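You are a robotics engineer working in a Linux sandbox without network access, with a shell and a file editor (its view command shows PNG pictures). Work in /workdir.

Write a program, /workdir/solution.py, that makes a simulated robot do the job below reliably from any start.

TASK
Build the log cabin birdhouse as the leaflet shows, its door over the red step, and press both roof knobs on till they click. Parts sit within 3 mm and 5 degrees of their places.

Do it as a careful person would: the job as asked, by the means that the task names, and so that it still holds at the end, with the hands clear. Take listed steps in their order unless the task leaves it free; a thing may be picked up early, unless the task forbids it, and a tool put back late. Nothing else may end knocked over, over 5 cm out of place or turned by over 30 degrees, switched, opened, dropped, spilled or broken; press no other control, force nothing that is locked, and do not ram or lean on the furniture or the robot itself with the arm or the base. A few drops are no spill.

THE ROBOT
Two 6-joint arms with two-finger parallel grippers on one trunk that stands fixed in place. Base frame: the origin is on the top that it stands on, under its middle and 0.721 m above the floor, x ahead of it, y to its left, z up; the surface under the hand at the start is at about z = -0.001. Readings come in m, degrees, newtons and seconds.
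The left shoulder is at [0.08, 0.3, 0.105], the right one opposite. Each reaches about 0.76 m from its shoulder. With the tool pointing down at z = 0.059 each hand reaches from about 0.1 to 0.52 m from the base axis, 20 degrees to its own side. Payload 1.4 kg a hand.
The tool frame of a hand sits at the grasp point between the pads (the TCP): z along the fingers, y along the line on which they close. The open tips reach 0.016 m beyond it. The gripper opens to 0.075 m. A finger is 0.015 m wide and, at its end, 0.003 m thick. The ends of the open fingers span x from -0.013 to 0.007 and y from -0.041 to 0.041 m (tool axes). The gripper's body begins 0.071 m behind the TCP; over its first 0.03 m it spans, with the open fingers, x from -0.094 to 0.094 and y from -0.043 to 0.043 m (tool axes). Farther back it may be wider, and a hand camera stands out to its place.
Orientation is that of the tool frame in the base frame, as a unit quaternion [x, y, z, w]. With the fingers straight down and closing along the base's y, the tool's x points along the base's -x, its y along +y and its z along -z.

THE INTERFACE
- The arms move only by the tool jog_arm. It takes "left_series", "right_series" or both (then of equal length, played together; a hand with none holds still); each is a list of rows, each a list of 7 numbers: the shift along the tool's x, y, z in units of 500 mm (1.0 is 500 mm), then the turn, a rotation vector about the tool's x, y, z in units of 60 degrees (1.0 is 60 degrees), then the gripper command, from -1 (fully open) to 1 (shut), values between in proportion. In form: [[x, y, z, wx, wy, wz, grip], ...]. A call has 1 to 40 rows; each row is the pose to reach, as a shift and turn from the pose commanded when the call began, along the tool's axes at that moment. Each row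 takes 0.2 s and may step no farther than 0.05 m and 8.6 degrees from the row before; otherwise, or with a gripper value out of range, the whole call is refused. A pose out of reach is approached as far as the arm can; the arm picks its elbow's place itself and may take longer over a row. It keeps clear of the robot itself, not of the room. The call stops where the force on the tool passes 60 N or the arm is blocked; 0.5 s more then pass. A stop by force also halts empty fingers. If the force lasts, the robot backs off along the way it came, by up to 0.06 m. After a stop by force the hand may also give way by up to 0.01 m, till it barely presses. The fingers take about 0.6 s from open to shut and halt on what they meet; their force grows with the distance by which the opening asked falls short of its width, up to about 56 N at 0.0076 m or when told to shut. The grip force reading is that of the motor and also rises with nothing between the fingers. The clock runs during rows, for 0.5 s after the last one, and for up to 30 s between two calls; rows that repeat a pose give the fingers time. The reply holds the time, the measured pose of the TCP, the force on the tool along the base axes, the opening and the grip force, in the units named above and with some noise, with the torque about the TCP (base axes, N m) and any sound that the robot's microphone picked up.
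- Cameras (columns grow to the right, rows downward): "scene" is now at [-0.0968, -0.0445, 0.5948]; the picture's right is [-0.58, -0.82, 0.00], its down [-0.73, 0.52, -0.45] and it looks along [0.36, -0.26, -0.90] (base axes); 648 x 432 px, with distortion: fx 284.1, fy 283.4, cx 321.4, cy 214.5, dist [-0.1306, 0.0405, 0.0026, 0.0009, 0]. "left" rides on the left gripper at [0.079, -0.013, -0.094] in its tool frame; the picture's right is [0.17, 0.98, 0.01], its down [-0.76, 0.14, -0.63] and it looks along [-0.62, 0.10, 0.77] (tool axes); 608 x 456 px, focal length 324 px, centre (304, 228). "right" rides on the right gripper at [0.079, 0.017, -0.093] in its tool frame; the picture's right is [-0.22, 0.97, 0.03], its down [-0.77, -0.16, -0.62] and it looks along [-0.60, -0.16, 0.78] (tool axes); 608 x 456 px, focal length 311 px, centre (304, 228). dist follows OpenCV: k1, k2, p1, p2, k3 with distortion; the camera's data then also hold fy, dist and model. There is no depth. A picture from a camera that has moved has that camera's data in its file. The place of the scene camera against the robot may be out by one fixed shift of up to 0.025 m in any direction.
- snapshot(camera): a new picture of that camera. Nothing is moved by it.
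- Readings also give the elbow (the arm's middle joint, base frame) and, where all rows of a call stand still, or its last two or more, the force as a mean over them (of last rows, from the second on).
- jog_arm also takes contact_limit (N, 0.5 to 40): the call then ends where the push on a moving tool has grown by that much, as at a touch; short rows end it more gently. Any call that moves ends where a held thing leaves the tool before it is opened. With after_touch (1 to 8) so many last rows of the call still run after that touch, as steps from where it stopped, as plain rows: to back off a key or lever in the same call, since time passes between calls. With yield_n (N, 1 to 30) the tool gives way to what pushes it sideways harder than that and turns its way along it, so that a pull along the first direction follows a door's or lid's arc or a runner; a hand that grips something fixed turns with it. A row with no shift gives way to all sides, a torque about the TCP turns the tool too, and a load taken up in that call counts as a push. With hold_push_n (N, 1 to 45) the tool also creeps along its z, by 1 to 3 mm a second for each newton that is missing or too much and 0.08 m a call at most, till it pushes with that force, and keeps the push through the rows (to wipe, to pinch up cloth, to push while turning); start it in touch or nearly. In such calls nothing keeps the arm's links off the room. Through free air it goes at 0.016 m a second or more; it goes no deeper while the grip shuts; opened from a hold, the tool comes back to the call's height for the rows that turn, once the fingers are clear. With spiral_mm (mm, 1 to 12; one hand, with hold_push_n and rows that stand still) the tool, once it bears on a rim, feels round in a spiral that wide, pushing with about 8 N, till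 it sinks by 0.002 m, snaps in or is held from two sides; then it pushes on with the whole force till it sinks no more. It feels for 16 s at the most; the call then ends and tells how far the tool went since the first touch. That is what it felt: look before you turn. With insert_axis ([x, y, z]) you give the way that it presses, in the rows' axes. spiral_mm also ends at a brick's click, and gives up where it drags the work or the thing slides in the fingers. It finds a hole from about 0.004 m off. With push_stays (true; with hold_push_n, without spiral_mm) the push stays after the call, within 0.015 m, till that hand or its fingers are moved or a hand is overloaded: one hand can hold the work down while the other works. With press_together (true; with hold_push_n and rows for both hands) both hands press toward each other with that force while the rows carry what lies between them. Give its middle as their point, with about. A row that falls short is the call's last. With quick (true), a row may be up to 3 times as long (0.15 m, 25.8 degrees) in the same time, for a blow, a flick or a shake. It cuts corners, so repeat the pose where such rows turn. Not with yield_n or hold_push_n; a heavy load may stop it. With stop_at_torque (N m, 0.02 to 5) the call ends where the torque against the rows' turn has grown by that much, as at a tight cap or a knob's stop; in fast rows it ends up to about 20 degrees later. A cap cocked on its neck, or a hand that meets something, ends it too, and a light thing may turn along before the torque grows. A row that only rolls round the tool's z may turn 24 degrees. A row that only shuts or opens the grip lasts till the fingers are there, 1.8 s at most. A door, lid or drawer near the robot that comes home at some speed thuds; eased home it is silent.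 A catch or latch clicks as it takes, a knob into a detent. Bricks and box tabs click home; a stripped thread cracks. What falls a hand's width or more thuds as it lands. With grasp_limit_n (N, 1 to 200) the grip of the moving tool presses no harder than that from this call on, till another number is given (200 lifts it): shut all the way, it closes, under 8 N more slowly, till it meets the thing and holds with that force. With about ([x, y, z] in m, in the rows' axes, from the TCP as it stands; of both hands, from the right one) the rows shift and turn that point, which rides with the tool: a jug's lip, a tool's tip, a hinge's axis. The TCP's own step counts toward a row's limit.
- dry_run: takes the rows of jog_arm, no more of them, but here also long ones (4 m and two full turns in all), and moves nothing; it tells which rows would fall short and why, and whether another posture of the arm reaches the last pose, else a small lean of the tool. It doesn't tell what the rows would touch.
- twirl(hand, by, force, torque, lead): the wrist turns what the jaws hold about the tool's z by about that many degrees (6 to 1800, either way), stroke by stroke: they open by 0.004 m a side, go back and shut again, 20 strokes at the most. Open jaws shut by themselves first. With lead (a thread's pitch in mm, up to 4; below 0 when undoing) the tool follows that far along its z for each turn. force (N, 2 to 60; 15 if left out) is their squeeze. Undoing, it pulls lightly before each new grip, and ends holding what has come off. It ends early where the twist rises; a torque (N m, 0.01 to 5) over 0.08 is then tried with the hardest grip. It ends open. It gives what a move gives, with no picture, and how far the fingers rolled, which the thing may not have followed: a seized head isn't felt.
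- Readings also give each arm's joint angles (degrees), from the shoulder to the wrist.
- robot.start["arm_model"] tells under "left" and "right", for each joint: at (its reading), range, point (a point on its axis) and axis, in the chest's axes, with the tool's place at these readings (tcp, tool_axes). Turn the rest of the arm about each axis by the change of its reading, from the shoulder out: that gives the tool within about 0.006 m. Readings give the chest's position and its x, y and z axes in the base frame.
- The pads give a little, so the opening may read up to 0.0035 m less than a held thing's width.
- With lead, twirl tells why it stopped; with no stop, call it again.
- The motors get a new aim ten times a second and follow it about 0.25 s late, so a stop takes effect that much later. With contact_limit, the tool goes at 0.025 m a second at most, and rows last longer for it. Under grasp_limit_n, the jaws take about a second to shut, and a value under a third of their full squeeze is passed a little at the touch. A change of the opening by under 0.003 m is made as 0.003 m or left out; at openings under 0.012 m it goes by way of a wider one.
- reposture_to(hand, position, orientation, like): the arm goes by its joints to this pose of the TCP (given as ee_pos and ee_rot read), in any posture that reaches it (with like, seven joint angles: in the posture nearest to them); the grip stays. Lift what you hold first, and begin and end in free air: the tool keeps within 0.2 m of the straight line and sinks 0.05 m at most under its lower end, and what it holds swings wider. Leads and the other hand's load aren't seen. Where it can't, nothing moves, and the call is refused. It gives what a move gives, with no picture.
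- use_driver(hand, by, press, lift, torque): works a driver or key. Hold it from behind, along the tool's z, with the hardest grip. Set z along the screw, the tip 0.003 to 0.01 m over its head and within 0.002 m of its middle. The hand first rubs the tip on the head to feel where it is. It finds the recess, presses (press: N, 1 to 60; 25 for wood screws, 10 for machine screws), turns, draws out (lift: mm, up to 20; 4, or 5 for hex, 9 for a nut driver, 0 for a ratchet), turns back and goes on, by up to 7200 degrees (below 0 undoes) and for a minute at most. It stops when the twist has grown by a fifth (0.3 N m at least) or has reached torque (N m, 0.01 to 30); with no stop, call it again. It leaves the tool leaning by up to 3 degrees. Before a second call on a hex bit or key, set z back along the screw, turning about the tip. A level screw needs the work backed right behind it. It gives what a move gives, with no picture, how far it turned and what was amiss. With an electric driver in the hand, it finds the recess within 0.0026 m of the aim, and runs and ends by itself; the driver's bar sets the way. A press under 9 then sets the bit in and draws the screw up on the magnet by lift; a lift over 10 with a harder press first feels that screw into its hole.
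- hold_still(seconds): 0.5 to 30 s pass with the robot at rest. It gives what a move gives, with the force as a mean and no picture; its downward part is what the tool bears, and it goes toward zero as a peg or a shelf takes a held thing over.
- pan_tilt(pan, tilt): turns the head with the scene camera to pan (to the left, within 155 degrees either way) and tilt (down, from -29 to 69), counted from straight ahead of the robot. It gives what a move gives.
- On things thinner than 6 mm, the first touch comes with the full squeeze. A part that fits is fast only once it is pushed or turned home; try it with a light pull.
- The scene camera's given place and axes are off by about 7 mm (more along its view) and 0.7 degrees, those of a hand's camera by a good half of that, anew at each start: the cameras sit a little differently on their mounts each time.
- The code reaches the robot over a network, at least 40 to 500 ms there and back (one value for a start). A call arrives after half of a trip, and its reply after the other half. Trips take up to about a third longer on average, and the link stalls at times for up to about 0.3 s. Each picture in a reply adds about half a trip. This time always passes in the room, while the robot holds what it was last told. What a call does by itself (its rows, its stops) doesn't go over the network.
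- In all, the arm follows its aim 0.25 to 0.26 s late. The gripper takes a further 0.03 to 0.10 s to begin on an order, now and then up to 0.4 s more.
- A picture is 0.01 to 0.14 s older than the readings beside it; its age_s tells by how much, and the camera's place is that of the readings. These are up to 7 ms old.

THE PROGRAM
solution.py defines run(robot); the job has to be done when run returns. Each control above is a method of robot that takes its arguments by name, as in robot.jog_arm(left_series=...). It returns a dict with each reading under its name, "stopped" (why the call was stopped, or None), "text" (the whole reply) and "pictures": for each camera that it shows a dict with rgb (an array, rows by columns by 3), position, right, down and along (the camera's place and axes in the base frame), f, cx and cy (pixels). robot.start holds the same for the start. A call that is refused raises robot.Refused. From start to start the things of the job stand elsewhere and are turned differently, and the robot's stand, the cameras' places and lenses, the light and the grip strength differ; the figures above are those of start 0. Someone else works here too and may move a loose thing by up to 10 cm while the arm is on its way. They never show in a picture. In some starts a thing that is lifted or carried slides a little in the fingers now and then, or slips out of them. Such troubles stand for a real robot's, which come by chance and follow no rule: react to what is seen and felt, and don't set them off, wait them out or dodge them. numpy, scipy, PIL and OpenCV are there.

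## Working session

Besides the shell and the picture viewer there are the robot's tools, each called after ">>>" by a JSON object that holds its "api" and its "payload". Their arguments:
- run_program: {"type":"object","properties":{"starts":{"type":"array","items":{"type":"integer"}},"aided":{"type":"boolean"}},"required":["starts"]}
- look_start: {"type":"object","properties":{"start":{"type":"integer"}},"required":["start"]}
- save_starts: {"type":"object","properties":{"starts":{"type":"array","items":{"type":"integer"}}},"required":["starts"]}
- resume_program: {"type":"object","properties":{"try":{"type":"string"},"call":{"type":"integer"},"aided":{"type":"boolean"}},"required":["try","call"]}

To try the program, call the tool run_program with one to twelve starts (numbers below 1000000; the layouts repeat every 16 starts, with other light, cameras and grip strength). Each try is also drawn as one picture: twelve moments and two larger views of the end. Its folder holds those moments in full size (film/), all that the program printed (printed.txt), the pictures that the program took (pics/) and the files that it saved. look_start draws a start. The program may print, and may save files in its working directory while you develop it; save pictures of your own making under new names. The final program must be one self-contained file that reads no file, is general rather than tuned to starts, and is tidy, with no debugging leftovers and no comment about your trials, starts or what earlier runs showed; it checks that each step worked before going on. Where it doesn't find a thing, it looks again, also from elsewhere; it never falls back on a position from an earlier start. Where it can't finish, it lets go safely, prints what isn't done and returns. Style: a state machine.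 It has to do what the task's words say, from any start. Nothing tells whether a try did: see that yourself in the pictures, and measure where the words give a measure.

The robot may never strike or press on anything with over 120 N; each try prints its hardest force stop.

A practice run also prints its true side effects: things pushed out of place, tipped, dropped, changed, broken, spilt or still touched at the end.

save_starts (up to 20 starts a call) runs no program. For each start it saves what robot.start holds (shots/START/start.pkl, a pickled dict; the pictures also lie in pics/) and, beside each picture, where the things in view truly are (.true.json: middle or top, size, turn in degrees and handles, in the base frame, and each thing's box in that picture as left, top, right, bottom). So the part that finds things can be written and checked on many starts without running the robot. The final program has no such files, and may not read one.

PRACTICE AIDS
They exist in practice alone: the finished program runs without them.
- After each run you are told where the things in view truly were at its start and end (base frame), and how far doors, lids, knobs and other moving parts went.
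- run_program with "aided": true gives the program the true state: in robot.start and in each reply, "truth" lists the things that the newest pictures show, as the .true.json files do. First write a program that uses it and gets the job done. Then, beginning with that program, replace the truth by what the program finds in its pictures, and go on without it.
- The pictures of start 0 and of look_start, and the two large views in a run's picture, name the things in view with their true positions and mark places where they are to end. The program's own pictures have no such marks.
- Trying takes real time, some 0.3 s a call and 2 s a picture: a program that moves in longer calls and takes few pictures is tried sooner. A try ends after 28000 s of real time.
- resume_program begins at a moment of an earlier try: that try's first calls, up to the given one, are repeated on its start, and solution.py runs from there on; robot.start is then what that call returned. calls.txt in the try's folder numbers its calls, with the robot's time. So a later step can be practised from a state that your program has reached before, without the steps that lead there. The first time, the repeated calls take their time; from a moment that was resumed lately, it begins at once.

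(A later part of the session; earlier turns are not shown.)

```bash
cd /workdir && cat m/c_vision.py m/d_map.py
```

```text
# ----------------------------------------------------------------------------------- vision

CONTRAST = np.array([[1 / 3, 1.5, 0], [1 / 3, -1.5, 1], [1 / 3, 0, -1]], np.float32)
BINS = 12
PAINTS = {
    "red": lambda r, g, b: r - g > 0.95,
    "blue": lambda r, g, b: b - r > 0.15,
    "white": lambda r, g, b: (np.abs(r - b - 0.08) < 0.46) & (np.abs(r - g) < 0.28) & (g > 4.5),
    "wood": lambda r, g, b: (r - b > 0.2) & (r - g < 1.05),
    "ruddy": lambda r, g, b: (r - g > 0.33) & (r - g < 1.1),
}


def camera_pose(data):
    u, _, vt = np.linalg.svd(np.array([data["right"], data["down"], data["along"]]).T)
    return frame(u @ vt, data["position"])


def sample(image, pixels):
    pixels = pixels.astype(np.float32)
    return cv2.remap(image, pixels[..., 0], pixels[..., 1], cv2.INTER_LINEAR, borderMode=cv2.BORDER_REPLICATE)


class Picture:
    """A picture without distortion, with the means to measure edges in it."""

    def __init__(self, data):
        self.rgb, self.focal = data["rgb"], data["f"]
        self.centre = np.array([data["cx"], data["cy"]]) - 0.5
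        self.blind = np.zeros(self.rgb.shape[:2], bool)
        if np.any(data.get("dist", 0)):
            self.straighten(data)
        self.blind = np.pad(self.blind[4:-4, 4:-4], 4, constant_values=True)
        self.size = np.array(self.blind.shape[::-1])
        self.smooth = cv2.GaussianBlur(self.rgb.astype(np.float32), (0, 0), 0.7)
        self.tones = np.log(self.smooth + 25) @ CONTRAST
        self.maps = {}

    def straighten(self, data):
        lens = np.array([[self.focal, 0, self.centre[0]], [0, data["fy"], self.centre[1]], [0, 0, 1]])
        size = (1.4 * np.array(self.rgb.shape[1::-1])).astype(int)
        self.focal, self.centre = 1.25 * self.focal, size / 2
        plain = np.array([[self.focal, 0, self.centre[0]], [0, self.focal, self.centre[1]], [0, 0, 1]])
        maps = cv2.initUndistortRectifyMap(lens, np.array(data["dist"], float), None, plain,
                                           tuple(size), cv2.CV_32FC1)
        self.blind = cv2.remap(np.ones(self.rgb.shape[:2], np.uint8), *maps, cv2.INTER_NEAREST) == 0
        self.rgb = cv2.remap(self.rgb, *maps, cv2.INTER_CUBIC, borderMode=cv2.BORDER_REPLICATE)

    def cover(self, corners):
        """Marks the picture of a convex solid (corners in the camera's frame) as showing nothing."""
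        pixels = self.project(corners[corners[:, 2] > 0.02])
        if len(pixels) > 2:
            hull = cv2.convexHull(pixels.round().astype(np.int32))
            self.blind = cv2.fillConvexPoly(self.blind.astype(np.uint8), hull, 1) > 0

    def cells(self, pixels):
        """Flat indices of pixels; those outside fall on the picture's blind border."""
        column, row = (np.clip(pixels[..., i] + 0.5, 0, self.size[i] - 1).astype(np.int32) for i in (0, 1))
        return row * self.size[0] + column

    def contains(self, pixels):
        return ~self.blind.take(self.cells(pixels))

    def painted(self, pixels, paint):
        """For each pixel: 1 if it has that sort of colour, 0 if not, 0.4 if it shows nothing."""
        if paint not in self.maps:
            self.maps[paint] = PAINTS[paint](*np.moveaxis(np.log(self.smooth + 10), 2, 0))
        cells = self.cells(pixels)
        return np.where(self.blind.take(cells), 0.4, self.maps[paint].take(cells))

    def project(self, points):
        return points[..., :2] * (self.focal / np.maximum(points[..., 2:], 1e-3)) + self.centre

    def edges_across(self, pixels, normals, reach):
        """Offsets (px) and strengths of the four clearest edges along each normal."""
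        steps = np.arange(-reach - 2, reach + 2.1, 0.5)
        line = pixels[:, None] + steps[:, None] * normals[:, None]
        along = (normals[:, ::-1] * [1, -1])[:, None]
        profile = sum(sample(self.smooth, line + k * along) for k in (-1.5, 0, 1.5)) / 3
        slope = (profile[:, 3:] - profile[:, :-3]) / (profile.mean(1, keepdims=True) + 25)
        strength = norm(slope @ CONTRAST) / 1.5
        before, peak, after = strength[:, :-2], strength[:, 1:-1], strength[:, 2:]
        offsets = steps[2:-3] + 0.25 + 0.25 * (before - after) / np.minimum(before - 2 * peak + after, -1e-9)
        peak = np.where((peak > before) & (peak >= after), peak, 0)
        best = np.argsort(-peak, 1)[:, :4]
        return np.take_along_axis(offsets, best, 1).clip(-99, 99), np.take_along_axis(peak, best, 1)

    def edge_score(self, pixels, normals, slack):
        """For each pixel: how clear an edge with that normal lies within slack pixels (0 to 1)."""
        if slack not in self.maps:
            self.maps[slack] = self.edge_maps(slack)
        direction = np.round(np.arctan2(normals[..., 1], normals[..., 0]) / np.pi * BINS).astype(int) % BINS
        cells = self.cells(pixels)
        return np.where(self.blind.take(cells), 0.3, self.maps[slack].take(direction * self.blind.size + cells))

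    def edge_maps(self, slack):
        channels = cv2.GaussianBlur(self.tones, (0, 0), 0.5)
        gx, gy = (cv2.Sobel(channels, cv2.CV_32F, *order) / 8 for order in ((1, 0), (0, 1)))
        a, b = (gx * gx - gy * gy).sum(2), 2 * (gx * gy).sum(2)
        direction, power = np.arctan2(b, a) / 2, np.hypot(a, b)
        clarity = power / (power + 0.02 ** 2 + (1.2 * cv2.blur(np.sqrt(power), (9, 9))) ** 2)
        maps = []
        for k in range(BINS):
            layer = clarity * np.square(np.square(np.square(np.cos(direction - np.float32(k * np.pi / BINS)))))
            maps.append(cv2.blur(cv2.dilate(layer, np.ones((2 * slack + 1,) * 2)), (slack + 1 | 1,) * 2))
        return np.array(maps)


class Outline:
    """The edge points of a shape that a camera can see; poses are relative to the camera."""

    def __init__(self, picture, shape, pose, screens=(), whole=False):
        self.picture = picture
        points, directions = shape.edges(inverse(pose)[:3, 3])
        seen = transform(pose, points)
        keep = np.flatnonzero(~shape.hides(points, inverse(pose)[:3, 3]))
        total = len(keep)
        keep = keep[(seen[keep, 2] > 0.02) & (whole or picture.contains(picture.project(seen[keep])))]
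        for screen, screen_pose in screens:
            back = inverse(screen_pose)
            keep = keep[~screen.hides(transform(back, seen[keep]), back[:3, 3])]
        self.share, pixels = len(keep) / max(total, 1), picture.project(seen[keep])
        along = picture.project(seen[keep] + 1e-4 * directions[keep] @ pose[:3, :3].T) - pixels
        broadside = norm(along) * seen[keep, 2] / picture.focal > 0.25e-4
        self.index, self.pixels, along = keep[broadside], pixels[broadside], along[broadside]
        self.points = points[self.index]
        self.normals = along[:, ::-1] * [-1, 1] / norm(along)[:, None]

    def __len__(self):
        return len(self.points)

    def jacobian(self, pose):
        """How far each point moves along its normal (px) for a twist of the pose."""
        seen = transform(pose, self.points)
        pull = np.c_[self.normals, -(self.normals * seen[:, :2]).sum(1) / seen[:, 2]]
        pull = pull * self.picture.focal / seen[:, 2:] @ pose[:3, :3]
        return np.c_[pull, np.cross(self.points, pull)]


class Fit:
    """Moves a shape from a first pose onto the edges in a picture, held by a prior.

    Leaves the pose, the information matrix and gradient of the picture alone, and three marks from
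    0 to 1: score for all edges, match for the worst side in view, merit for the worst side of all.
    """

    STAGES = ((9, 4.0), (6, 2.2), (4, 1.3), (3, 0.8))
    FEWEST_POINTS = 12

    def __init__(self, picture, shape, pose, prior_pose, covariance, screens=(), reach=9):
        self.pose, self.count = pose, 0
        self.score = self.match = self.merit = 0.0
        prior, back = np.linalg.inv(covariance), inverse(prior_pose)
        for stage_reach, blur in self.STAGES:
            if stage_reach > max(reach, 4):
                continue
            self.outline = outline = Outline(picture, shape, self.pose, screens)
            if len(outline) < self.FEWEST_POINTS:
                return
            offsets, strengths = picture.edges_across(outline.pixels, outline.normals, stage_reach)
            clarity = strengths ** 2 / (strengths ** 2 + 0.03 ** 2)
            for _ in range(5):
                moved = picture.project(transform(self.pose, outline.points)) - outline.pixels
                errors = offsets - (moved * outline.normals).sum(1, keepdims=True)
                shares = clarity * np.exp(-errors ** 2 / (2 * blur ** 2))
                total = shares.sum(1)
                self.errors, self.weights = (shares * errors).sum(1) / (total + 1e-9), total / (total + 0.15)
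                jacobian = outline.jacobian(self.pose)
                weighted = jacobian.T * self.weights / (2 * blur) ** 2
                self.information, gradient = weighted @ jacobian, weighted @ self.errors
                step = np.linalg.solve(self.information + prior, gradient - prior @ to_twist(back @ self.pose))
                self.pose, self.gradient = self.pose @ from_twist(step), gradient - self.information @ step
        self.score, self.count = self.weights.mean(), len(outline)
        bearing = jacobian[:, :2] ** 2 / (norm(jacobian[:, :2])[:, None] ** 2 + 1e-9)
        beyond = (2 * outline.points > shape.points.min(0) + shape.points.max(0))[:, :2]
        sides = np.hstack([bearing * beyond, bearing * ~beyond])
        found, wanted = shares.max(1) @ sides, sides.sum(0)
        self.merit = (found / (wanted + 2)).min()
        self.match = ((found + 2) / (wanted + 3)).min()


def locate(picture, shape, pose, covariance, screens=()):
    """The best fit of a shape among the poses that the covariance allows."""
    outline = Outline(picture, shape, pose, screens)
    starts, reach = [pose], 4
    if len(outline) >= Fit.FEWEST_POINTS:
        few = slice(None, None, 1 + len(outline) // 160)
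        points, pixels, normals = outline.points[few], outline.pixels[few], outline.normals[few]
        root = np.linalg.cholesky(covariance)
        moves = np.array([picture.project(transform(pose @ from_twist(0.01 * column), points)) - pixels
                          for column in root.T]).reshape(6, -1) / 0.01
        modes, sizes, _ = np.linalg.svd(moves / np.sqrt(len(points)), full_matrices=False)
        reach = 4 * sizes[0]
        if sizes[0] > 1.5:
            pitch = 2
            while np.prod(2 * (2.8 * sizes // pitch) + 1) > 20000:
                pitch += 1
            axes = [np.arange(-n, n + 1) * pitch / size for n, size in zip(2.8 * sizes // pitch, sizes)]
            grid = np.stack(np.meshgrid(*axes), -1).reshape(-1, 6)
            grid = grid[norm(grid) < 3.6]
            tried = (grid @ modes.T @ moves).astype(np.float32).reshape(len(grid), -1, 2) + pixels
            scores = picture.edge_score(tried, normals, pitch // 2).mean(1) - 0.003 * norm(grid) ** 2
            starts, reach = [], 2 * pitch + 2
            while len(starts) < 2 + pitch and scores.max() > 0:
                best = grid[scores.argmax()]
                starts.append(pose @ from_twist(root @ modes @ best))
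                scores[norm((grid - best) * sizes) < 1.8 * pitch] = 0
    fits = [Fit(picture, shape, start, pose, covariance, screens, reach) for start in starts or [pose]]
    prior = np.linalg.inv(covariance)

    def worth(fit):
        away = to_twist(inverse(pose) @ fit.pose)
        return (2 * fit.score + fit.match) / 3 - 0.004 * away @ prior @ away

    return max(fits, key=worth)


# -------------------------------------------------------------------------------------- map

class Belief:
    """A Kalman filter over the errors of all poses, kept in one block for each key."""

    def __init__(self):
        self.mean, self.covariance, self.blocks = np.zeros(0), np.zeros((0, 0)), {}

    def __getitem__(self, key):
        return self.mean[self.blocks[key]]

    def reset(self, key, sigmas):
        if key not in self.blocks:
            self.blocks[key] = slice(len(self.mean), len(self.mean) + len(sigmas))
            self.mean, self.covariance = (np.pad(a, (0, len(sigmas))) for a in (self.mean, self.covariance))
        self.fade(key, sigmas, 0)

    def fade(self, key, sigmas, keep):
        """Keeps only that share of what is known about a block."""
        block = self.blocks[key]
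        self.mean[block] *= keep
        self.covariance[block] *= keep
        self.covariance[:, block] *= keep
        self.loosen(key, sigmas * np.sqrt(1 - keep ** 2))

    def loosen(self, key, sigmas):
        block = self.blocks[key]
        self.covariance[block, block] += np.diag(sigmas ** 2)

    def loosen_together(self, effects):
        """Allows for unknown causes; effects tells for each key what one sigma of each does to it."""
        index = np.r_[tuple(self.blocks[key] for key in effects)]
        root = np.vstack(list(effects.values()))
        self.covariance[np.ix_(index, index)] += root @ root.T

    def linearise(self, body, viewer):
        """The body's pose in the viewer's frame, the errors it depends on, and its Jacobian."""
        def relative():
            return inverse(viewer.pose()) @ body.pose()

        keys = set(body.keys()) ^ set(viewer.keys())
        index = np.sort(np.r_[tuple(self.blocks[key] for key in keys)])
        pose, columns = relative(), []
        for i in index:
            self.mean[i] += 1e-6
            change = inverse(pose) @ relative()
            self.mean[i] -= 1e-6
            columns.append([*change[:3, 3], change[2, 1], change[0, 2], change[1, 0]])
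        return pose, index, np.array(columns).T / 1e-6

    def predict(self, body, viewer):
        pose, index, jacobian = self.linearise(body, viewer)
        return pose, jacobian @ self.covariance[np.ix_(index, index)] @ jacobian.T

    def fuse(self, body, viewer, fit, noise):
        start = self.mean.copy()
        for _ in range(2):
            pose, index, jacobian = self.linearise(body, viewer)
            residual = to_twist(inverse(fit.pose) @ pose) + jacobian @ (start - self.mean)[index]
            cross = self.covariance[:, index] @ jacobian.T
            gain = cross @ np.linalg.inv(np.eye(6) + fit.information @ (jacobian @ cross[index] + noise))
            self.mean = start + gain @ (fit.gradient - fit.information @ residual)
        self.covariance -= gain @ fit.information @ cross.T
        self.covariance = (self.covariance + self.covariance.T) / 2


class World:
    """The root of all frames."""

    def pose(self):
        return np.eye(4)

    def keys(self):
        return []


WORLD = World()


class Body:
    """A frame that is fixed to a parent, up to an error that the belief estimates."""

    def __init__(self, belief, parent, nominal, sigmas):
        self.belief = belief
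        self.attach(parent, nominal, sigmas)

    def attach(self, parent, nominal, sigmas):
        self.parent, self.nominal = parent, nominal
        self.belief.reset(self, sigmas)

    def loosen(self, sigmas):
        self.belief.loosen(self, sigmas)

    def local(self):
        return self.nominal @ from_twist(self.belief[self])

    def pose(self):
        return self.parent.pose() @ self.local()

    def keys(self):
        return [self] + self.parent.keys()

    def position(self):
        return self.pose()[:3, 3]


class Thing(Body):
    """A body that can be seen."""

    def __init__(self, belief, kind, pose, sigmas):
        super().__init__(belief, WORLD, pose, sigmas)
        self.kind, self.door_marks, self.failures = kind, [], []

    def cloud(self, spacing):
        return transform(self.pose(), self.kind.shape.cloud(spacing))


class View:
    """One picture from a camera, through which things are measured."""

    SLACK = np.diag(spread(0.7, 0.4) ** 2)

    def __init__(self, data, camera, things, hand=None):
        self.picture, self.camera, self.things, self.hand = Picture(data), camera, things, hand
        self.belief = camera.belief

    def relative(self, thing):
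        return inverse(self.camera.pose()) @ thing.pose()

    def distance(self, thing):
        return norm(self.relative(thing)[:3, 3])

    def screens(self, skip):
        """Shapes and poses of what may stand between the camera and the things to be skipped."""
        back, middle = inverse(self.camera.pose()), skip[0].position()
        screens = [(thing.kind.shape, back @ thing.pose()) for thing in self.things
                   if thing not in skip and norm(thing.position() - middle) < 0.3]
        return screens + ([(self.hand, inverse(self.camera.local()))] if self.hand else [])

    def share(self, thing):
        """How much of a thing's outline should be in sight."""
        return Outline(self.picture, thing.kind.shape, self.relative(thing), self.screens([thing])).share

    def find(self, thing, shape=None, screens=None):
        """The fit of a thing; None if the picture doesn't show it where it should be."""
        pose, covariance = self.belief.predict(thing, self.camera)
        screens = self.screens([thing]) if screens is None else screens
        fit = locate(self.picture, shape or thing.kind.shape, pose, 1.5 * covariance + self.SLACK, screens)
        trace_fit(self, thing, shape or thing.kind.shape, pose, covariance, fit, screens)  #dev
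        return fit if fit.score > 0.6 and fit.match > 0.33 else None

    def measure(self, thing, shape=None, screens=None, floor=spread(0.12, 0.12), stretch=0.003):
        """Finds a thing and updates the belief."""
        fit = self.find(thing, shape, screens)
        if fit:
            self.accept(thing, fit, floor, stretch)
        return fit

    def accept(self, thing, fit, floor=spread(0.12, 0.12), stretch=0.003):
        """Takes a fit in, allowing for an error (floor) and for one along the line of sight (stretch)."""
        pose, covariance = self.belief.predict(thing, self.camera)
        change = to_twist(inverse(pose) @ fit.pose)
        ray = np.r_[inverse(fit.pose)[:3, 3] * stretch, 0, 0, 0]
        noise = np.diag(floor ** 2) + np.outer(ray, ray)
        scatter = np.linalg.inv(fit.information + np.linalg.inv(self.SLACK))
        if change @ np.linalg.solve(covariance + noise + scatter, change) > 25:
            dbg('   surprise', name_of(thing), change * U)  #dev
            thing.loosen(np.abs(change) * [1, 1, thing.parent is not WORLD, 1, 1, 1])
        self.belief.fuse(thing, self.camera, fit, noise)


POLE = np.linspace([0, 0, 0], [-0.16, 0, 0.56], 15)


def pole_distance(points):
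    """How near the points come to the axis of the pole that carries the head."""
    return norm(np.cross(points, POLE[-1])).min() / norm(POLE[-1])


class Relief:
    """The heights of everything on the table, for planning moves."""

    CELL = 0.002
    CORNER = np.array([-0.6, -1.05])
    CELLS = np.array([700, 1000])

    def __init__(self, clouds, ground):
        points = np.vstack(clouds)
        self.heights = np.full(self.CELLS, ground, np.float32)
        np.maximum.at(self.heights, self.cells(points), points[:, 2])
        self.widened = {}

    def cells(self, points):
        cell = np.clip(((points[..., :2] - self.CORNER) / self.CELL).astype(int), 0, self.CELLS - 1)
        return cell[..., 0], cell[..., 1]

    def gap(self, points, margin):
        """The least height of the points over what lies within the margin of them."""
        if margin not in self.widened:
            size = 2 * round(margin / self.CELL) + 1
            self.widened[margin] = cv2.dilate(self.heights, cv2.getStructuringElement(cv2.MORPH_ELLIPSE, (size, size)))
        return (points[..., 2] - self.widened[margin][self.cells(points)]).min(initial=1)
```

```bash
cd /workdir && cat m/e_arm.py m/f_find.py
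```

```text
# ------------------------------------------------------------------------------------- arms

class Setback(Exception):
    """A step didn't go as planned."""


def ramp(start, end, step):
    """Evenly spaced values after start up to end, no more than step apart."""
    count = max(1, int(np.ceil(np.max(np.abs(end - start) / step))))
    return [start + (end - start) * (i + 1) / count for i in range(count)]


class Arm:
    """One arm: where its tool truly is, and how to get it elsewhere.

    The true pose differs from the motors' by joint offsets, sag and gearing, which the belief
    estimates, and by a small rest (drift) that is forgotten as the arm moves on.
    """

    MODEL_SIGMAS = np.r_[[2.0] * 6, [0.2] * 3, [0.004] * 6]
    DRIFT_SIGMAS = spread(0.7, 0.25)
    MIDDLE = np.array([0, 25, 90, 65, 90, 0])
    STIFFNESS = np.array([80, 80, 80, 10, 10, 10])
    FULL_OPENING = 0.075

    def __init__(self, robot, side, base):
        self.robot, self.side, self.base, self.belief = robot, side, base, base.belief
        self.model, self.drift = (side, "model"), (side, "drift")
        self.belief.reset(self.model, self.MODEL_SIGMAS)
        self.belief.reset(self.drift, self.DRIFT_SIGMAS)
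        self.q, self.held, self.grip, self.clicks = None, None, -1.0, 0
        self.read(robot.start)
        self.mount = inverse(forward(side, self.q)) @ camera_pose(robot.start["pictures"][side])
        self.camera = Body(self.belief, self, self.mount, spread(3.5, 0.45))
        self.command, self.lead, self.lag = None, np.zeros(6), np.full((2, 6), 0.35)
        self.half_view = (robot.start["pictures"][side]["cy"] - 13) / robot.start["pictures"][side]["f"]
        self.hands, self.calibrated = {}, False

    # Readings and the model

    def read(self, reply):
        self.reply, self.opening = reply, reply[self.side + "_grip_width"]
        self.force = np.array(reply[self.side + "_force"])
        heard = str(reply.get("heard"))
        self.clicks = max(0, self.clicks + heard.count("snap") + heard.count("click") - heard.count("pop"))
        rotation = Rotation.from_quat(reply[self.side + "_ee_rot"]).as_matrix()
        q = solve_joints(self.side, frame(rotation, reply[self.side + "_ee_pos"]))
        self.update(np.delete(reply[self.side + "_joint angles"], 2) if q is None else q)

    def update(self, q):
        if self.q is not None:
            self.belief.fade(self.drift, self.DRIFT_SIGMAS, np.exp(-(norm(q - self.q) + 0.1) / 60))
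        self.q, self.torques = q, gravity_torques(self.side, q)

    def joint_errors(self, q, torques):
        model = self.belief[self.model]
        return model[:6] + np.r_[0, model[6:9] * torques, 0, 0] + model[9:] * (q - self.MIDDLE)

    def pose_at(self, q, torques=None):
        errors = self.joint_errors(q, gravity_torques(self.side, q) if torques is None else torques)
        return self.base.pose() @ forward(self.side, q + errors) @ from_twist(self.belief[self.drift])

    def pose(self):
        return self.pose_at(self.q, self.torques)

    def keys(self):
        return [self.model, self.drift] + self.base.keys()

    def angles_for(self, pose, margin=1.2):
        """Motor angles that bring the tool to a pose, or None if they pass a limit."""
        q = solve_joints(self.side, inverse(self.base.pose()) @ pose @ inverse(from_twist(self.belief[self.drift])))
        if q is None or q[2] < 28 or q[3] > JOINT_HIGH[3] + 8:
            return None
        rough = q - self.belief[self.model][:6]
        q = q - self.joint_errors(rough, gravity_torques(self.side, rough))
        return q if (q > JOINT_LOW + margin).all() and (q < JOINT_HIGH - margin).all() else None

    def bearing(self, q, point, force):
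        """The aim with which the joints, standing at q, push a point of the tool straight down."""
        heights = np.array([transform(self.pose_at(q + step), point)[2] for step in 0.01 * np.eye(7, 6)])
        levers = (heights[6] - heights[:6]) / np.radians(0.01)
        return q + np.degrees(force * levers / self.STIFFNESS)

    def outward(self, position):
        offset = np.r_[position[:2] - SHOULDER[self.side][:2], 0]
        return offset / norm(offset)

    def leaning(self, pose, pivot=None, most=45, axis=None, margin=1.2):
        """The pose with the tool leant outward just enough to be reached, or None."""
        pivot = pose[:3, 3] if pivot is None else pivot
        best = np.cross(self.outward(pivot), [0, 0, 1])
        axis = best if axis is None else axis * np.sign(axis @ best)
        for degrees in np.r_[np.arange(0, min(most, 12), 0.5), np.arange(min(most, 12), most + 0.1, 1.5)]:
            leant = shift(*pivot) @ from_twist(np.r_[0, 0, 0, axis * np.radians(degrees)]) @ shift(*-pivot) @ pose
            if self.angles_for(leant, margin) is not None:
                return leant
        return None

    # Planning

    def hand(self, opening):
        """Clouds of the finger ends and of the rest of the hand, and the hand's outline for vision."""
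        opening = round(opening * 500) / 500
        if opening not in self.hands:
            cloud = hand_shape(opening, FINGER).cloud(0.004)
            bulk = hand_shape(opening, FINGER).cloud(0.008)
            camera = camera_shape(self.mount[:3, 3]).cloud(0.008)
            self.hands[opening] = (cloud[cloud[:, 2] > -0.02], np.vstack([bulk[bulk[:, 2] < -0.02], camera]),
                                   hand_shape(max(opening - 0.003, 0), WIDE_FINGER))
        return self.hands[opening]

    def fits(self, pose, relief, opening, margin=0.002, load=None):
        """Whether the hand, and a load (a cloud in the tool's frame), keep clear at that pose."""
        tips, bulk, _ = self.hand(opening)
        if load is not None:
            tips = np.vstack([tips, load])
        return (relief.gap(transform(pose, tips), margin) > margin - 0.002
                and relief.gap(transform(pose, bulk), margin + 0.004) > margin + 0.002 and self.clears_pole(pose, opening))

    def clears_pole(self, pose, opening):
        tips, bulk, _ = self.hand(opening)
        return pole_distance(transform(pose, tips)) > 0.045 and pole_distance(transform(pose, bulk)) > 0.052

    def links_fit(self, q, relief):
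        joints = [transform(self.base.pose(), f[:3, 3]) for f in link_frames(self.side, q)[:4]]
        points = np.vstack([np.linspace(a, b, 8) for a, b in zip(joints, joints[1:])])
        outer = points[norm(points[:, :2] - SHOULDER[self.side][:2]) > 0.13]
        return relief.gap(outer, 0.04) > 0.05 and pole_distance(points) > 0.07

    def nearest(self, pose):
        """The pose, leant and drawn in as far as it takes to reach it; None if that doesn't do."""
        for back in np.arange(8) * 0.01:
            leant = self.leaning(shift(*-back * self.outward(pose[:3, 3])) @ pose)
            if leant is not None and self.clears_pole(leant, self.opening):
                return leant
        return None

    def climb(self, pose, height):
        """Joint angles on the way up to a height."""
        path = []
        for z in ramp(pose[2, 3], height, 0.015) if height > pose[2, 3] else []:
            leant = self.nearest(shift(z=z - pose[2, 3]) @ pose)
            if leant is None:
                return None
            pose = frame(pose[:3, :3], leant[:3, 3])
            path.append(self.angles_for(leant))
        return path

    def route(self, goal, relief):
        """A clear path to a pose: up, across and down, as low as can be; None if there is none."""
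        start, end = self.pose(), self.angles_for(goal)
        load = transform(self.held.local(), self.held.kind.shape.cloud(0.005)) if self.held else None

        def clear(path, margin):
            return all(self.fits(self.pose_at(q), relief, self.opening, margin, load)
                       and self.links_fit(q, relief) for q in path)

        if end is None or not clear([end], 0.002):
            return None
        for height in (0, 0.1, 0.13, 0.16, 0.19, 0.22, 0.25, 0.28, 0.32):
            up, down = self.climb(start, height), self.climb(goal, height)
            if up is None or down is None:
                break
            down = down[::-1] + [end]
            for across in self.crossings(([self.q] + up)[-1], down[0]):
                margin = 0.014 if len(across) > 10 or height else 0.008
                if clear(across, margin) and clear(down, 0.002) and self.permits(up + across + down[1:]):
                    return up + across + down[1:]
        return None

    def crossings(self, start, end):
        """Ways between two postures: the straight one, and one drawn in at an end that is near the pole."""
        steps = np.array([1.5, 1.5, 2, 3, 3, 5])
        yield ramp(start, end, steps)
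        for pose in (self.pose_at(start), self.pose_at(end)):
            via = self.nearest(shift(*-0.1 * self.outward(pose[:3, 3])) @ pose) if pole_distance(pose[:3, 3]) < 0.2 else None
            if via is not None:
                yield ramp(start, self.angles_for(via), steps) + ramp(self.angles_for(via), end, steps)

    # Moving

    def call(self, name, **arguments):
        reply = getattr(self.robot, name)(**arguments)
        self.read(reply)
        return reply

    def anchor(self):
        """Makes the commanded pose a known one: the one where the tool is."""
        self.command = forward(self.side, np.clip(self.q, JOINT_LOW + 0.5, JOINT_HIGH - 0.5))
        self.call("reposture_to", hand=self.side, position=self.command[:3, 3].tolist(),
                  orientation=Rotation.from_matrix(self.command[:3, :3]).as_quat().tolist())
        self.lead = solve_joints(self.side, self.command) - self.q

    def series(self, poses):
        """The rows for commanded poses, which are given in the motors' frame."""
        if self.command is None:
            self.anchor()
        twists = [to_twist(inverse(self.command) @ pose) / spread(500, 60) for pose in poses]
        return {self.side + "_series": [twist.tolist() + [self.grip] for twist in twists]}

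    def permits(self, path):
        """Whether the robot would follow joint angles without meeting itself."""
        poses = [forward(self.side, q) for q in path[::-1 - len(path) // 16]][::-1]
        return "meet" not in self.robot.dry_run(**self.series(poses))["text"]

    def grips(self, kind):
        return abs(self.opening + 0.001 - kind.width) < 0.0025

    def jog(self, poses):
        for first in range(0, len(poses), 40):
            stopped = self.call("jog_arm", **self.series(poses[first:first + 40]))["stopped"]
            self.command = None if stopped else poses[first:first + 40][-1]
            if stopped:
                raise Setback(stopped)
            if self.held and not self.grips(self.held.kind):
                raise Setback(f"the {self.held.kind.name} has left the fingers")

    def follow(self, path, pace=0.035, free=True):
        """Follows joint angles, aiming ahead of them by the joints' friction."""
        if self.command is None:
            self.anchor()
        aims, last, ways = [], self.q, np.zeros(6, int)
        for q in path:
            moving = np.abs(q - last) > 0.04
            ways[moving] = np.sign(q - last)[moving]
            last = np.where(moving, q, last)
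            self.lead = np.where(moving, ways * self.lag[(ways > 0).astype(int), range(6)], self.lead)
            aims.append(np.clip(last + self.lead, JOINT_LOW + 0.2, JOINT_HIGH - 0.2))
        self.jog(self.rows_along(aims, pace))
        if free:
            if np.abs(aims[-1] - self.q - self.lead).max() > 1.5:
                dbg('   late', aims[-1] - self.q - self.lead, self.q)  #dev
                self.jog([self.command] * 4)
            self.lead = aims[-1] - self.q
            if np.abs(self.lead).max() > 4:
                dbg('   SHORT', self.lead)  #dev
                self.command = None
                raise Setback("the arm fell short")
            for joint in np.flatnonzero(ways):
                way = int(ways[joint] > 0)
                self.lag[way, joint] += 0.7 * (np.clip(self.lead[joint] * ways[joint], -1.5, 2.2) - self.lag[way, joint])

    def rows_along(self, aims, pace):
        """Commanded poses along joint angles, at most pace (m) apart and easing in and out."""
        aims = np.array([solve_joints(self.side, self.command), *aims])
        poses = [forward(self.side, q) for q in aims]
        steps = np.array([to_twist(inverse(a) @ b) for a, b in zip(poses, poses[1:])])
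        lengths = np.maximum(norm(steps[:, :3]) / pace, np.degrees(norm(steps[:, 3:])) / (190 * pace))
        way = np.r_[0, np.cumsum(lengths + 1e-9)]
        count = int(way[-1]) + (3 if way[-1] > 1 else 1)
        speeds = np.minimum(1, np.minimum(np.arange(count) + 1, count - np.arange(count)) / 2)
        marks = np.cumsum(speeds) / speeds.sum() * way[-1]
        return [forward(self.side, [np.interp(mark, way, joint) for joint in aims.T]) for mark in marks]

    def line(self, goal):
        """Joint angles along the straight way to a pose."""
        if goal is None:
            raise Setback("a pose is out of reach")
        start = self.pose()
        twist = to_twist(inverse(start) @ goal)
        path = [self.angles_for(start @ from_twist(step), 0.3) for step in ramp(np.zeros(6), twist, spread(6, 2))]
        if path[-1] is None:
            raise Setback("a pose is out of reach")
        return [q for q in path if q is not None]

    def move(self, goal, pace=0.012, free=True):
        self.follow(self.line(goal), pace, free)

    def rise(self, height, pose=None):
        """Goes straight up from a pose, or from where the tool is."""
        pose = self.pose() if pose is None else pose
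        path = self.climb(pose, pose[2, 3] + height)
        if path:
            self.follow(path, 0.012)

    def reach(self, goals, relief, pace=0.04):
        """Travels to the first of the poses to which there is a clear way; False if there is none."""
        for goal in goals:
            path = None if goal is None else self.route(goal, relief)
            if path:
                self.follow(path, 0.75 * pace if self.held else pace)
                return True
        return False

    def settle(self, goal, tolerance, points=np.zeros((1, 3)), tries=8):
        """Corrects the joints till points of the tool lie within tolerance of their places, seen from above."""
        for attempt in range(tries):
            miss = transform(self.pose(), points) - transform(goal, points)
            dbg('     settle', miss.ravel() * 1000, self.lead, level=2)  #dev
            if (np.abs(miss * [1, 1, 0.3]) < tolerance * (1 + attempt / tries)).all():
                return
            wanted = self.line(goal)[-1]
            off = np.abs(wanted - self.q) > np.degrees(tolerance / np.array([0.6, 0.6, 0.5, 0.5, 0.35, 0.12]))
            self.follow([np.where(off, wanted, self.q)])

    def push(self, touch, point, force):
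        """Bears straight down with a point of the tool, which met the work at the pose touch."""
        sunk = (transform(touch, point) - transform(self.pose(), point))[2]
        q = self.angles_for(shift(z=-sunk) @ touch, -5)
        if q is None or sunk > 0.016:
            self.command = None
            raise Setback("the fingers slid off")
        aim = np.clip(self.bearing(q, point, force) + self.lead, JOINT_LOW + 0.2, JOINT_HIGH - 0.2)
        rows = self.rows_along([aim], 0.005)
        self.jog(rows + rows[-1:])

    def set_fingers(self, opening):
        if self.command is None:
            self.anchor()
        self.grip = float(1 - 2 * opening / self.FULL_OPENING)
        self.jog([self.command] * 3)

    def let_go(self):
        width, self.held = self.held.kind.width, None
        self.set_fingers(width + 0.01)

    def lay_down(self, relief):
        """Lowers the part in hand onto whatever is under it, and lets go."""
        self.move(shift(z=-relief.gap(self.held.cloud(0.005), 0)) @ self.pose(), 0.005, free=False)
        self.held.attach(WORLD, self.held.pose(), spread(3, 3))
        self.let_go()

    def look(self, bodies):
        """A picture, taken again for as long as the arm hasn't come to rest."""
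        for _ in range(4):
            before = self.pose()
            data = self.robot.snapshot(camera=self.side)["pictures"][self.side]
            q = solve_joints(self.side, camera_pose(data) @ inverse(self.mount))
            self.update(self.q if q is None else q)
            if norm((self.pose() - before)[:3, 3]) < 0.001:
                break
            dbg('   MOVING', (self.pose() - before)[:3, 3] * 1000)  #dev
        return View(data, self.camera, bodies, self.hand(self.opening)[2])


# ------------------------------------------------------------------------ finding loose things

TILE = 0.16


class Template:
    """What a thing looks like at a pose (camera frame); it scores copies of itself moved a little."""

    def __init__(self, picture, kind, pose):
        self.picture, self.kind = picture, kind
        outline = Outline(picture, kind.shape, pose, whole=True)
        points, normals = transform(pose, outline.points), outline.normals
        few = np.linspace(0, len(outline) - 1, 48).astype(int)
        self.edges, self.normals = points[few].astype(np.float32), normals[few]
        self.inside = transform(pose, kind.painted).astype(np.float32)
        if kind.plain:
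            depth, back = pose[2, 3], inverse(pose)
            aside = np.c_[normals, np.zeros(len(normals))] * max(0.0035, 2.2 * depth / picture.focal)
            around = np.vstack([points + aside, points - aside])
            free = ~kind.shape.hides(transform(back, 2 * around), back[:3, 3])
            x, y = np.vstack([outline.points] * 2)[free, :2].T
            sectors = np.round(np.arctan2(y / np.abs(y).max(), x / np.abs(x).max()) / np.pi * 3.999).astype(int) % 8
            groups = [around[free][sectors == sector] for sector in np.unique(sectors)]
            self.around = np.array([group[np.linspace(0, len(group) - 1, 5).astype(int)] for group in groups], np.float32)

    def edge_scores(self, moves, slack):
        return self.picture.edge_score(self.picture.project(self.edges + moves[:, None]), self.normals, slack).mean(1)

    def contrasts(self, moves):
        """From 0 to 1: how well the thing is of one colour that differs from all sides of it."""
        picture = self.picture
        inside, around = (picture.project(points + moves[:, None]) for points in (self.inside, self.around.reshape(-1, 3)))
        shown = picture.contains(inside) + 1e-6
        shown /= shown.sum(1, keepdims=True)
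        tones = sample(picture.tones, inside)
        colour = (tones * shown[..., None]).sum(1, keepdims=True)
        uneven = (norm(tones - colour) ** 2 * shown).sum(1, keepdims=True)
        apart = norm(sample(picture.tones, around) - colour) ** 2
        sides = np.where(picture.contains(around), apart / (apart + 0.08 ** 2 + 4 * uneven), 0.4)
        sides = sides.reshape(len(moves), -1, 5).mean(2)
        return (sides.mean(1) + sides.min(1)) / 2


def propose(view, kind, ground, centre, reach, most):
    """World poses, best first, at which a thing that lies flat near the centre would match the picture."""
    picture, back = view.picture, inverse(view.camera.pose())
    radius = norm(kind.shape.points[:, :2]).max()
    step = np.clip(radius / 17, 0.002, 0.008)
    steps = np.arange(-TILE / 2, TILE / 2, step)
    offsets = np.array([(x, y, 0) for x in steps for y in steps], np.float32)
    moves = offsets @ back[:3, :3].T.astype(np.float32)
    yaws = np.arange(0, kind.period, np.degrees(0.9 * step / radius)) if kind.period else [0]
    tiles = np.arange(-np.ceil(reach / TILE), np.ceil(reach / TILE) + 1) * TILE
    found = []
    for x, y in itertools.product(centre[0] + tiles, centre[1] + tiles):
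        middle = shift(x, y, ground + kind.rest)
        places = middle[:3, 3] + offsets
        shown = np.flatnonzero(picture.contains(picture.project(transform(back, places))) & in_reach(places, kind)
                               & (norm(places[:, :2] - centre[:2]) < reach))
        slack = max(1, round(0.55 * step * picture.focal / norm((back @ middle)[:3, 3])))
        for yaw in yaws if len(shown) else ():
            pose = back @ middle @ turn(Z, yaw)
            spots = transform(pose, kind.painted).astype(np.float32)
            paint = picture.painted(picture.project(spots + moves[shown, None]), kind.paint).mean(1)
            likely, paint = shown[paint > 0.6], paint[paint > 0.6]
            if len(likely) == 0:
                continue
            origin = moves[likely[norm(moves[likely] - moves[likely].mean(0)).argmin()]]
            template = Template(picture, kind, shift(*origin) @ pose)
            scores = template.edge_scores(moves[likely] - origin, slack) + 0.2 * (paint - 1)
            best = np.argsort(-scores)[:120]
            likely, scores = likely[best], scores[best]
            if kind.plain:
                scores = (scores + template.contrasts(moves[likely] - origin)) / 2
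            found += [(scores[i], *places[likely[i]], yaw) for i in np.argsort(-scores)[:12] if scores[i] > 0.4]
    proposals = []
    for _, *position, yaw in sorted(found, reverse=True)[:1500]:
        pose = shift(*position) @ turn(Z, yaw)
        if len(proposals) < most and not any(alike(pose, other, kind) for other in proposals):
            proposals.append(pose)
    return proposals


def in_reach(places, kind):
    """Which places are worth searching: those that the arms can get at or run into."""
    right, left = (norm(places[..., :2] - SHOULDER[side][:2]) for side in ("right", "left"))
    return right < 0.33 if kind is LEAFLET else (right < 0.66) | (left < 0.5)


def alike(a, b, kind):
    """Whether two poses of a thing are so near that only one can be true."""
    along, across = np.abs((inverse(a) @ b)[:2, 3])
    turned = (heading(a) - heading(b) + kind.period / 2) % kind.period - kind.period / 2 if kind.period else 0
    return across < 0.012 and along < max(0.012, 0.4 * kind.shape.points[:, 0].max()) and abs(turned) < 12
```

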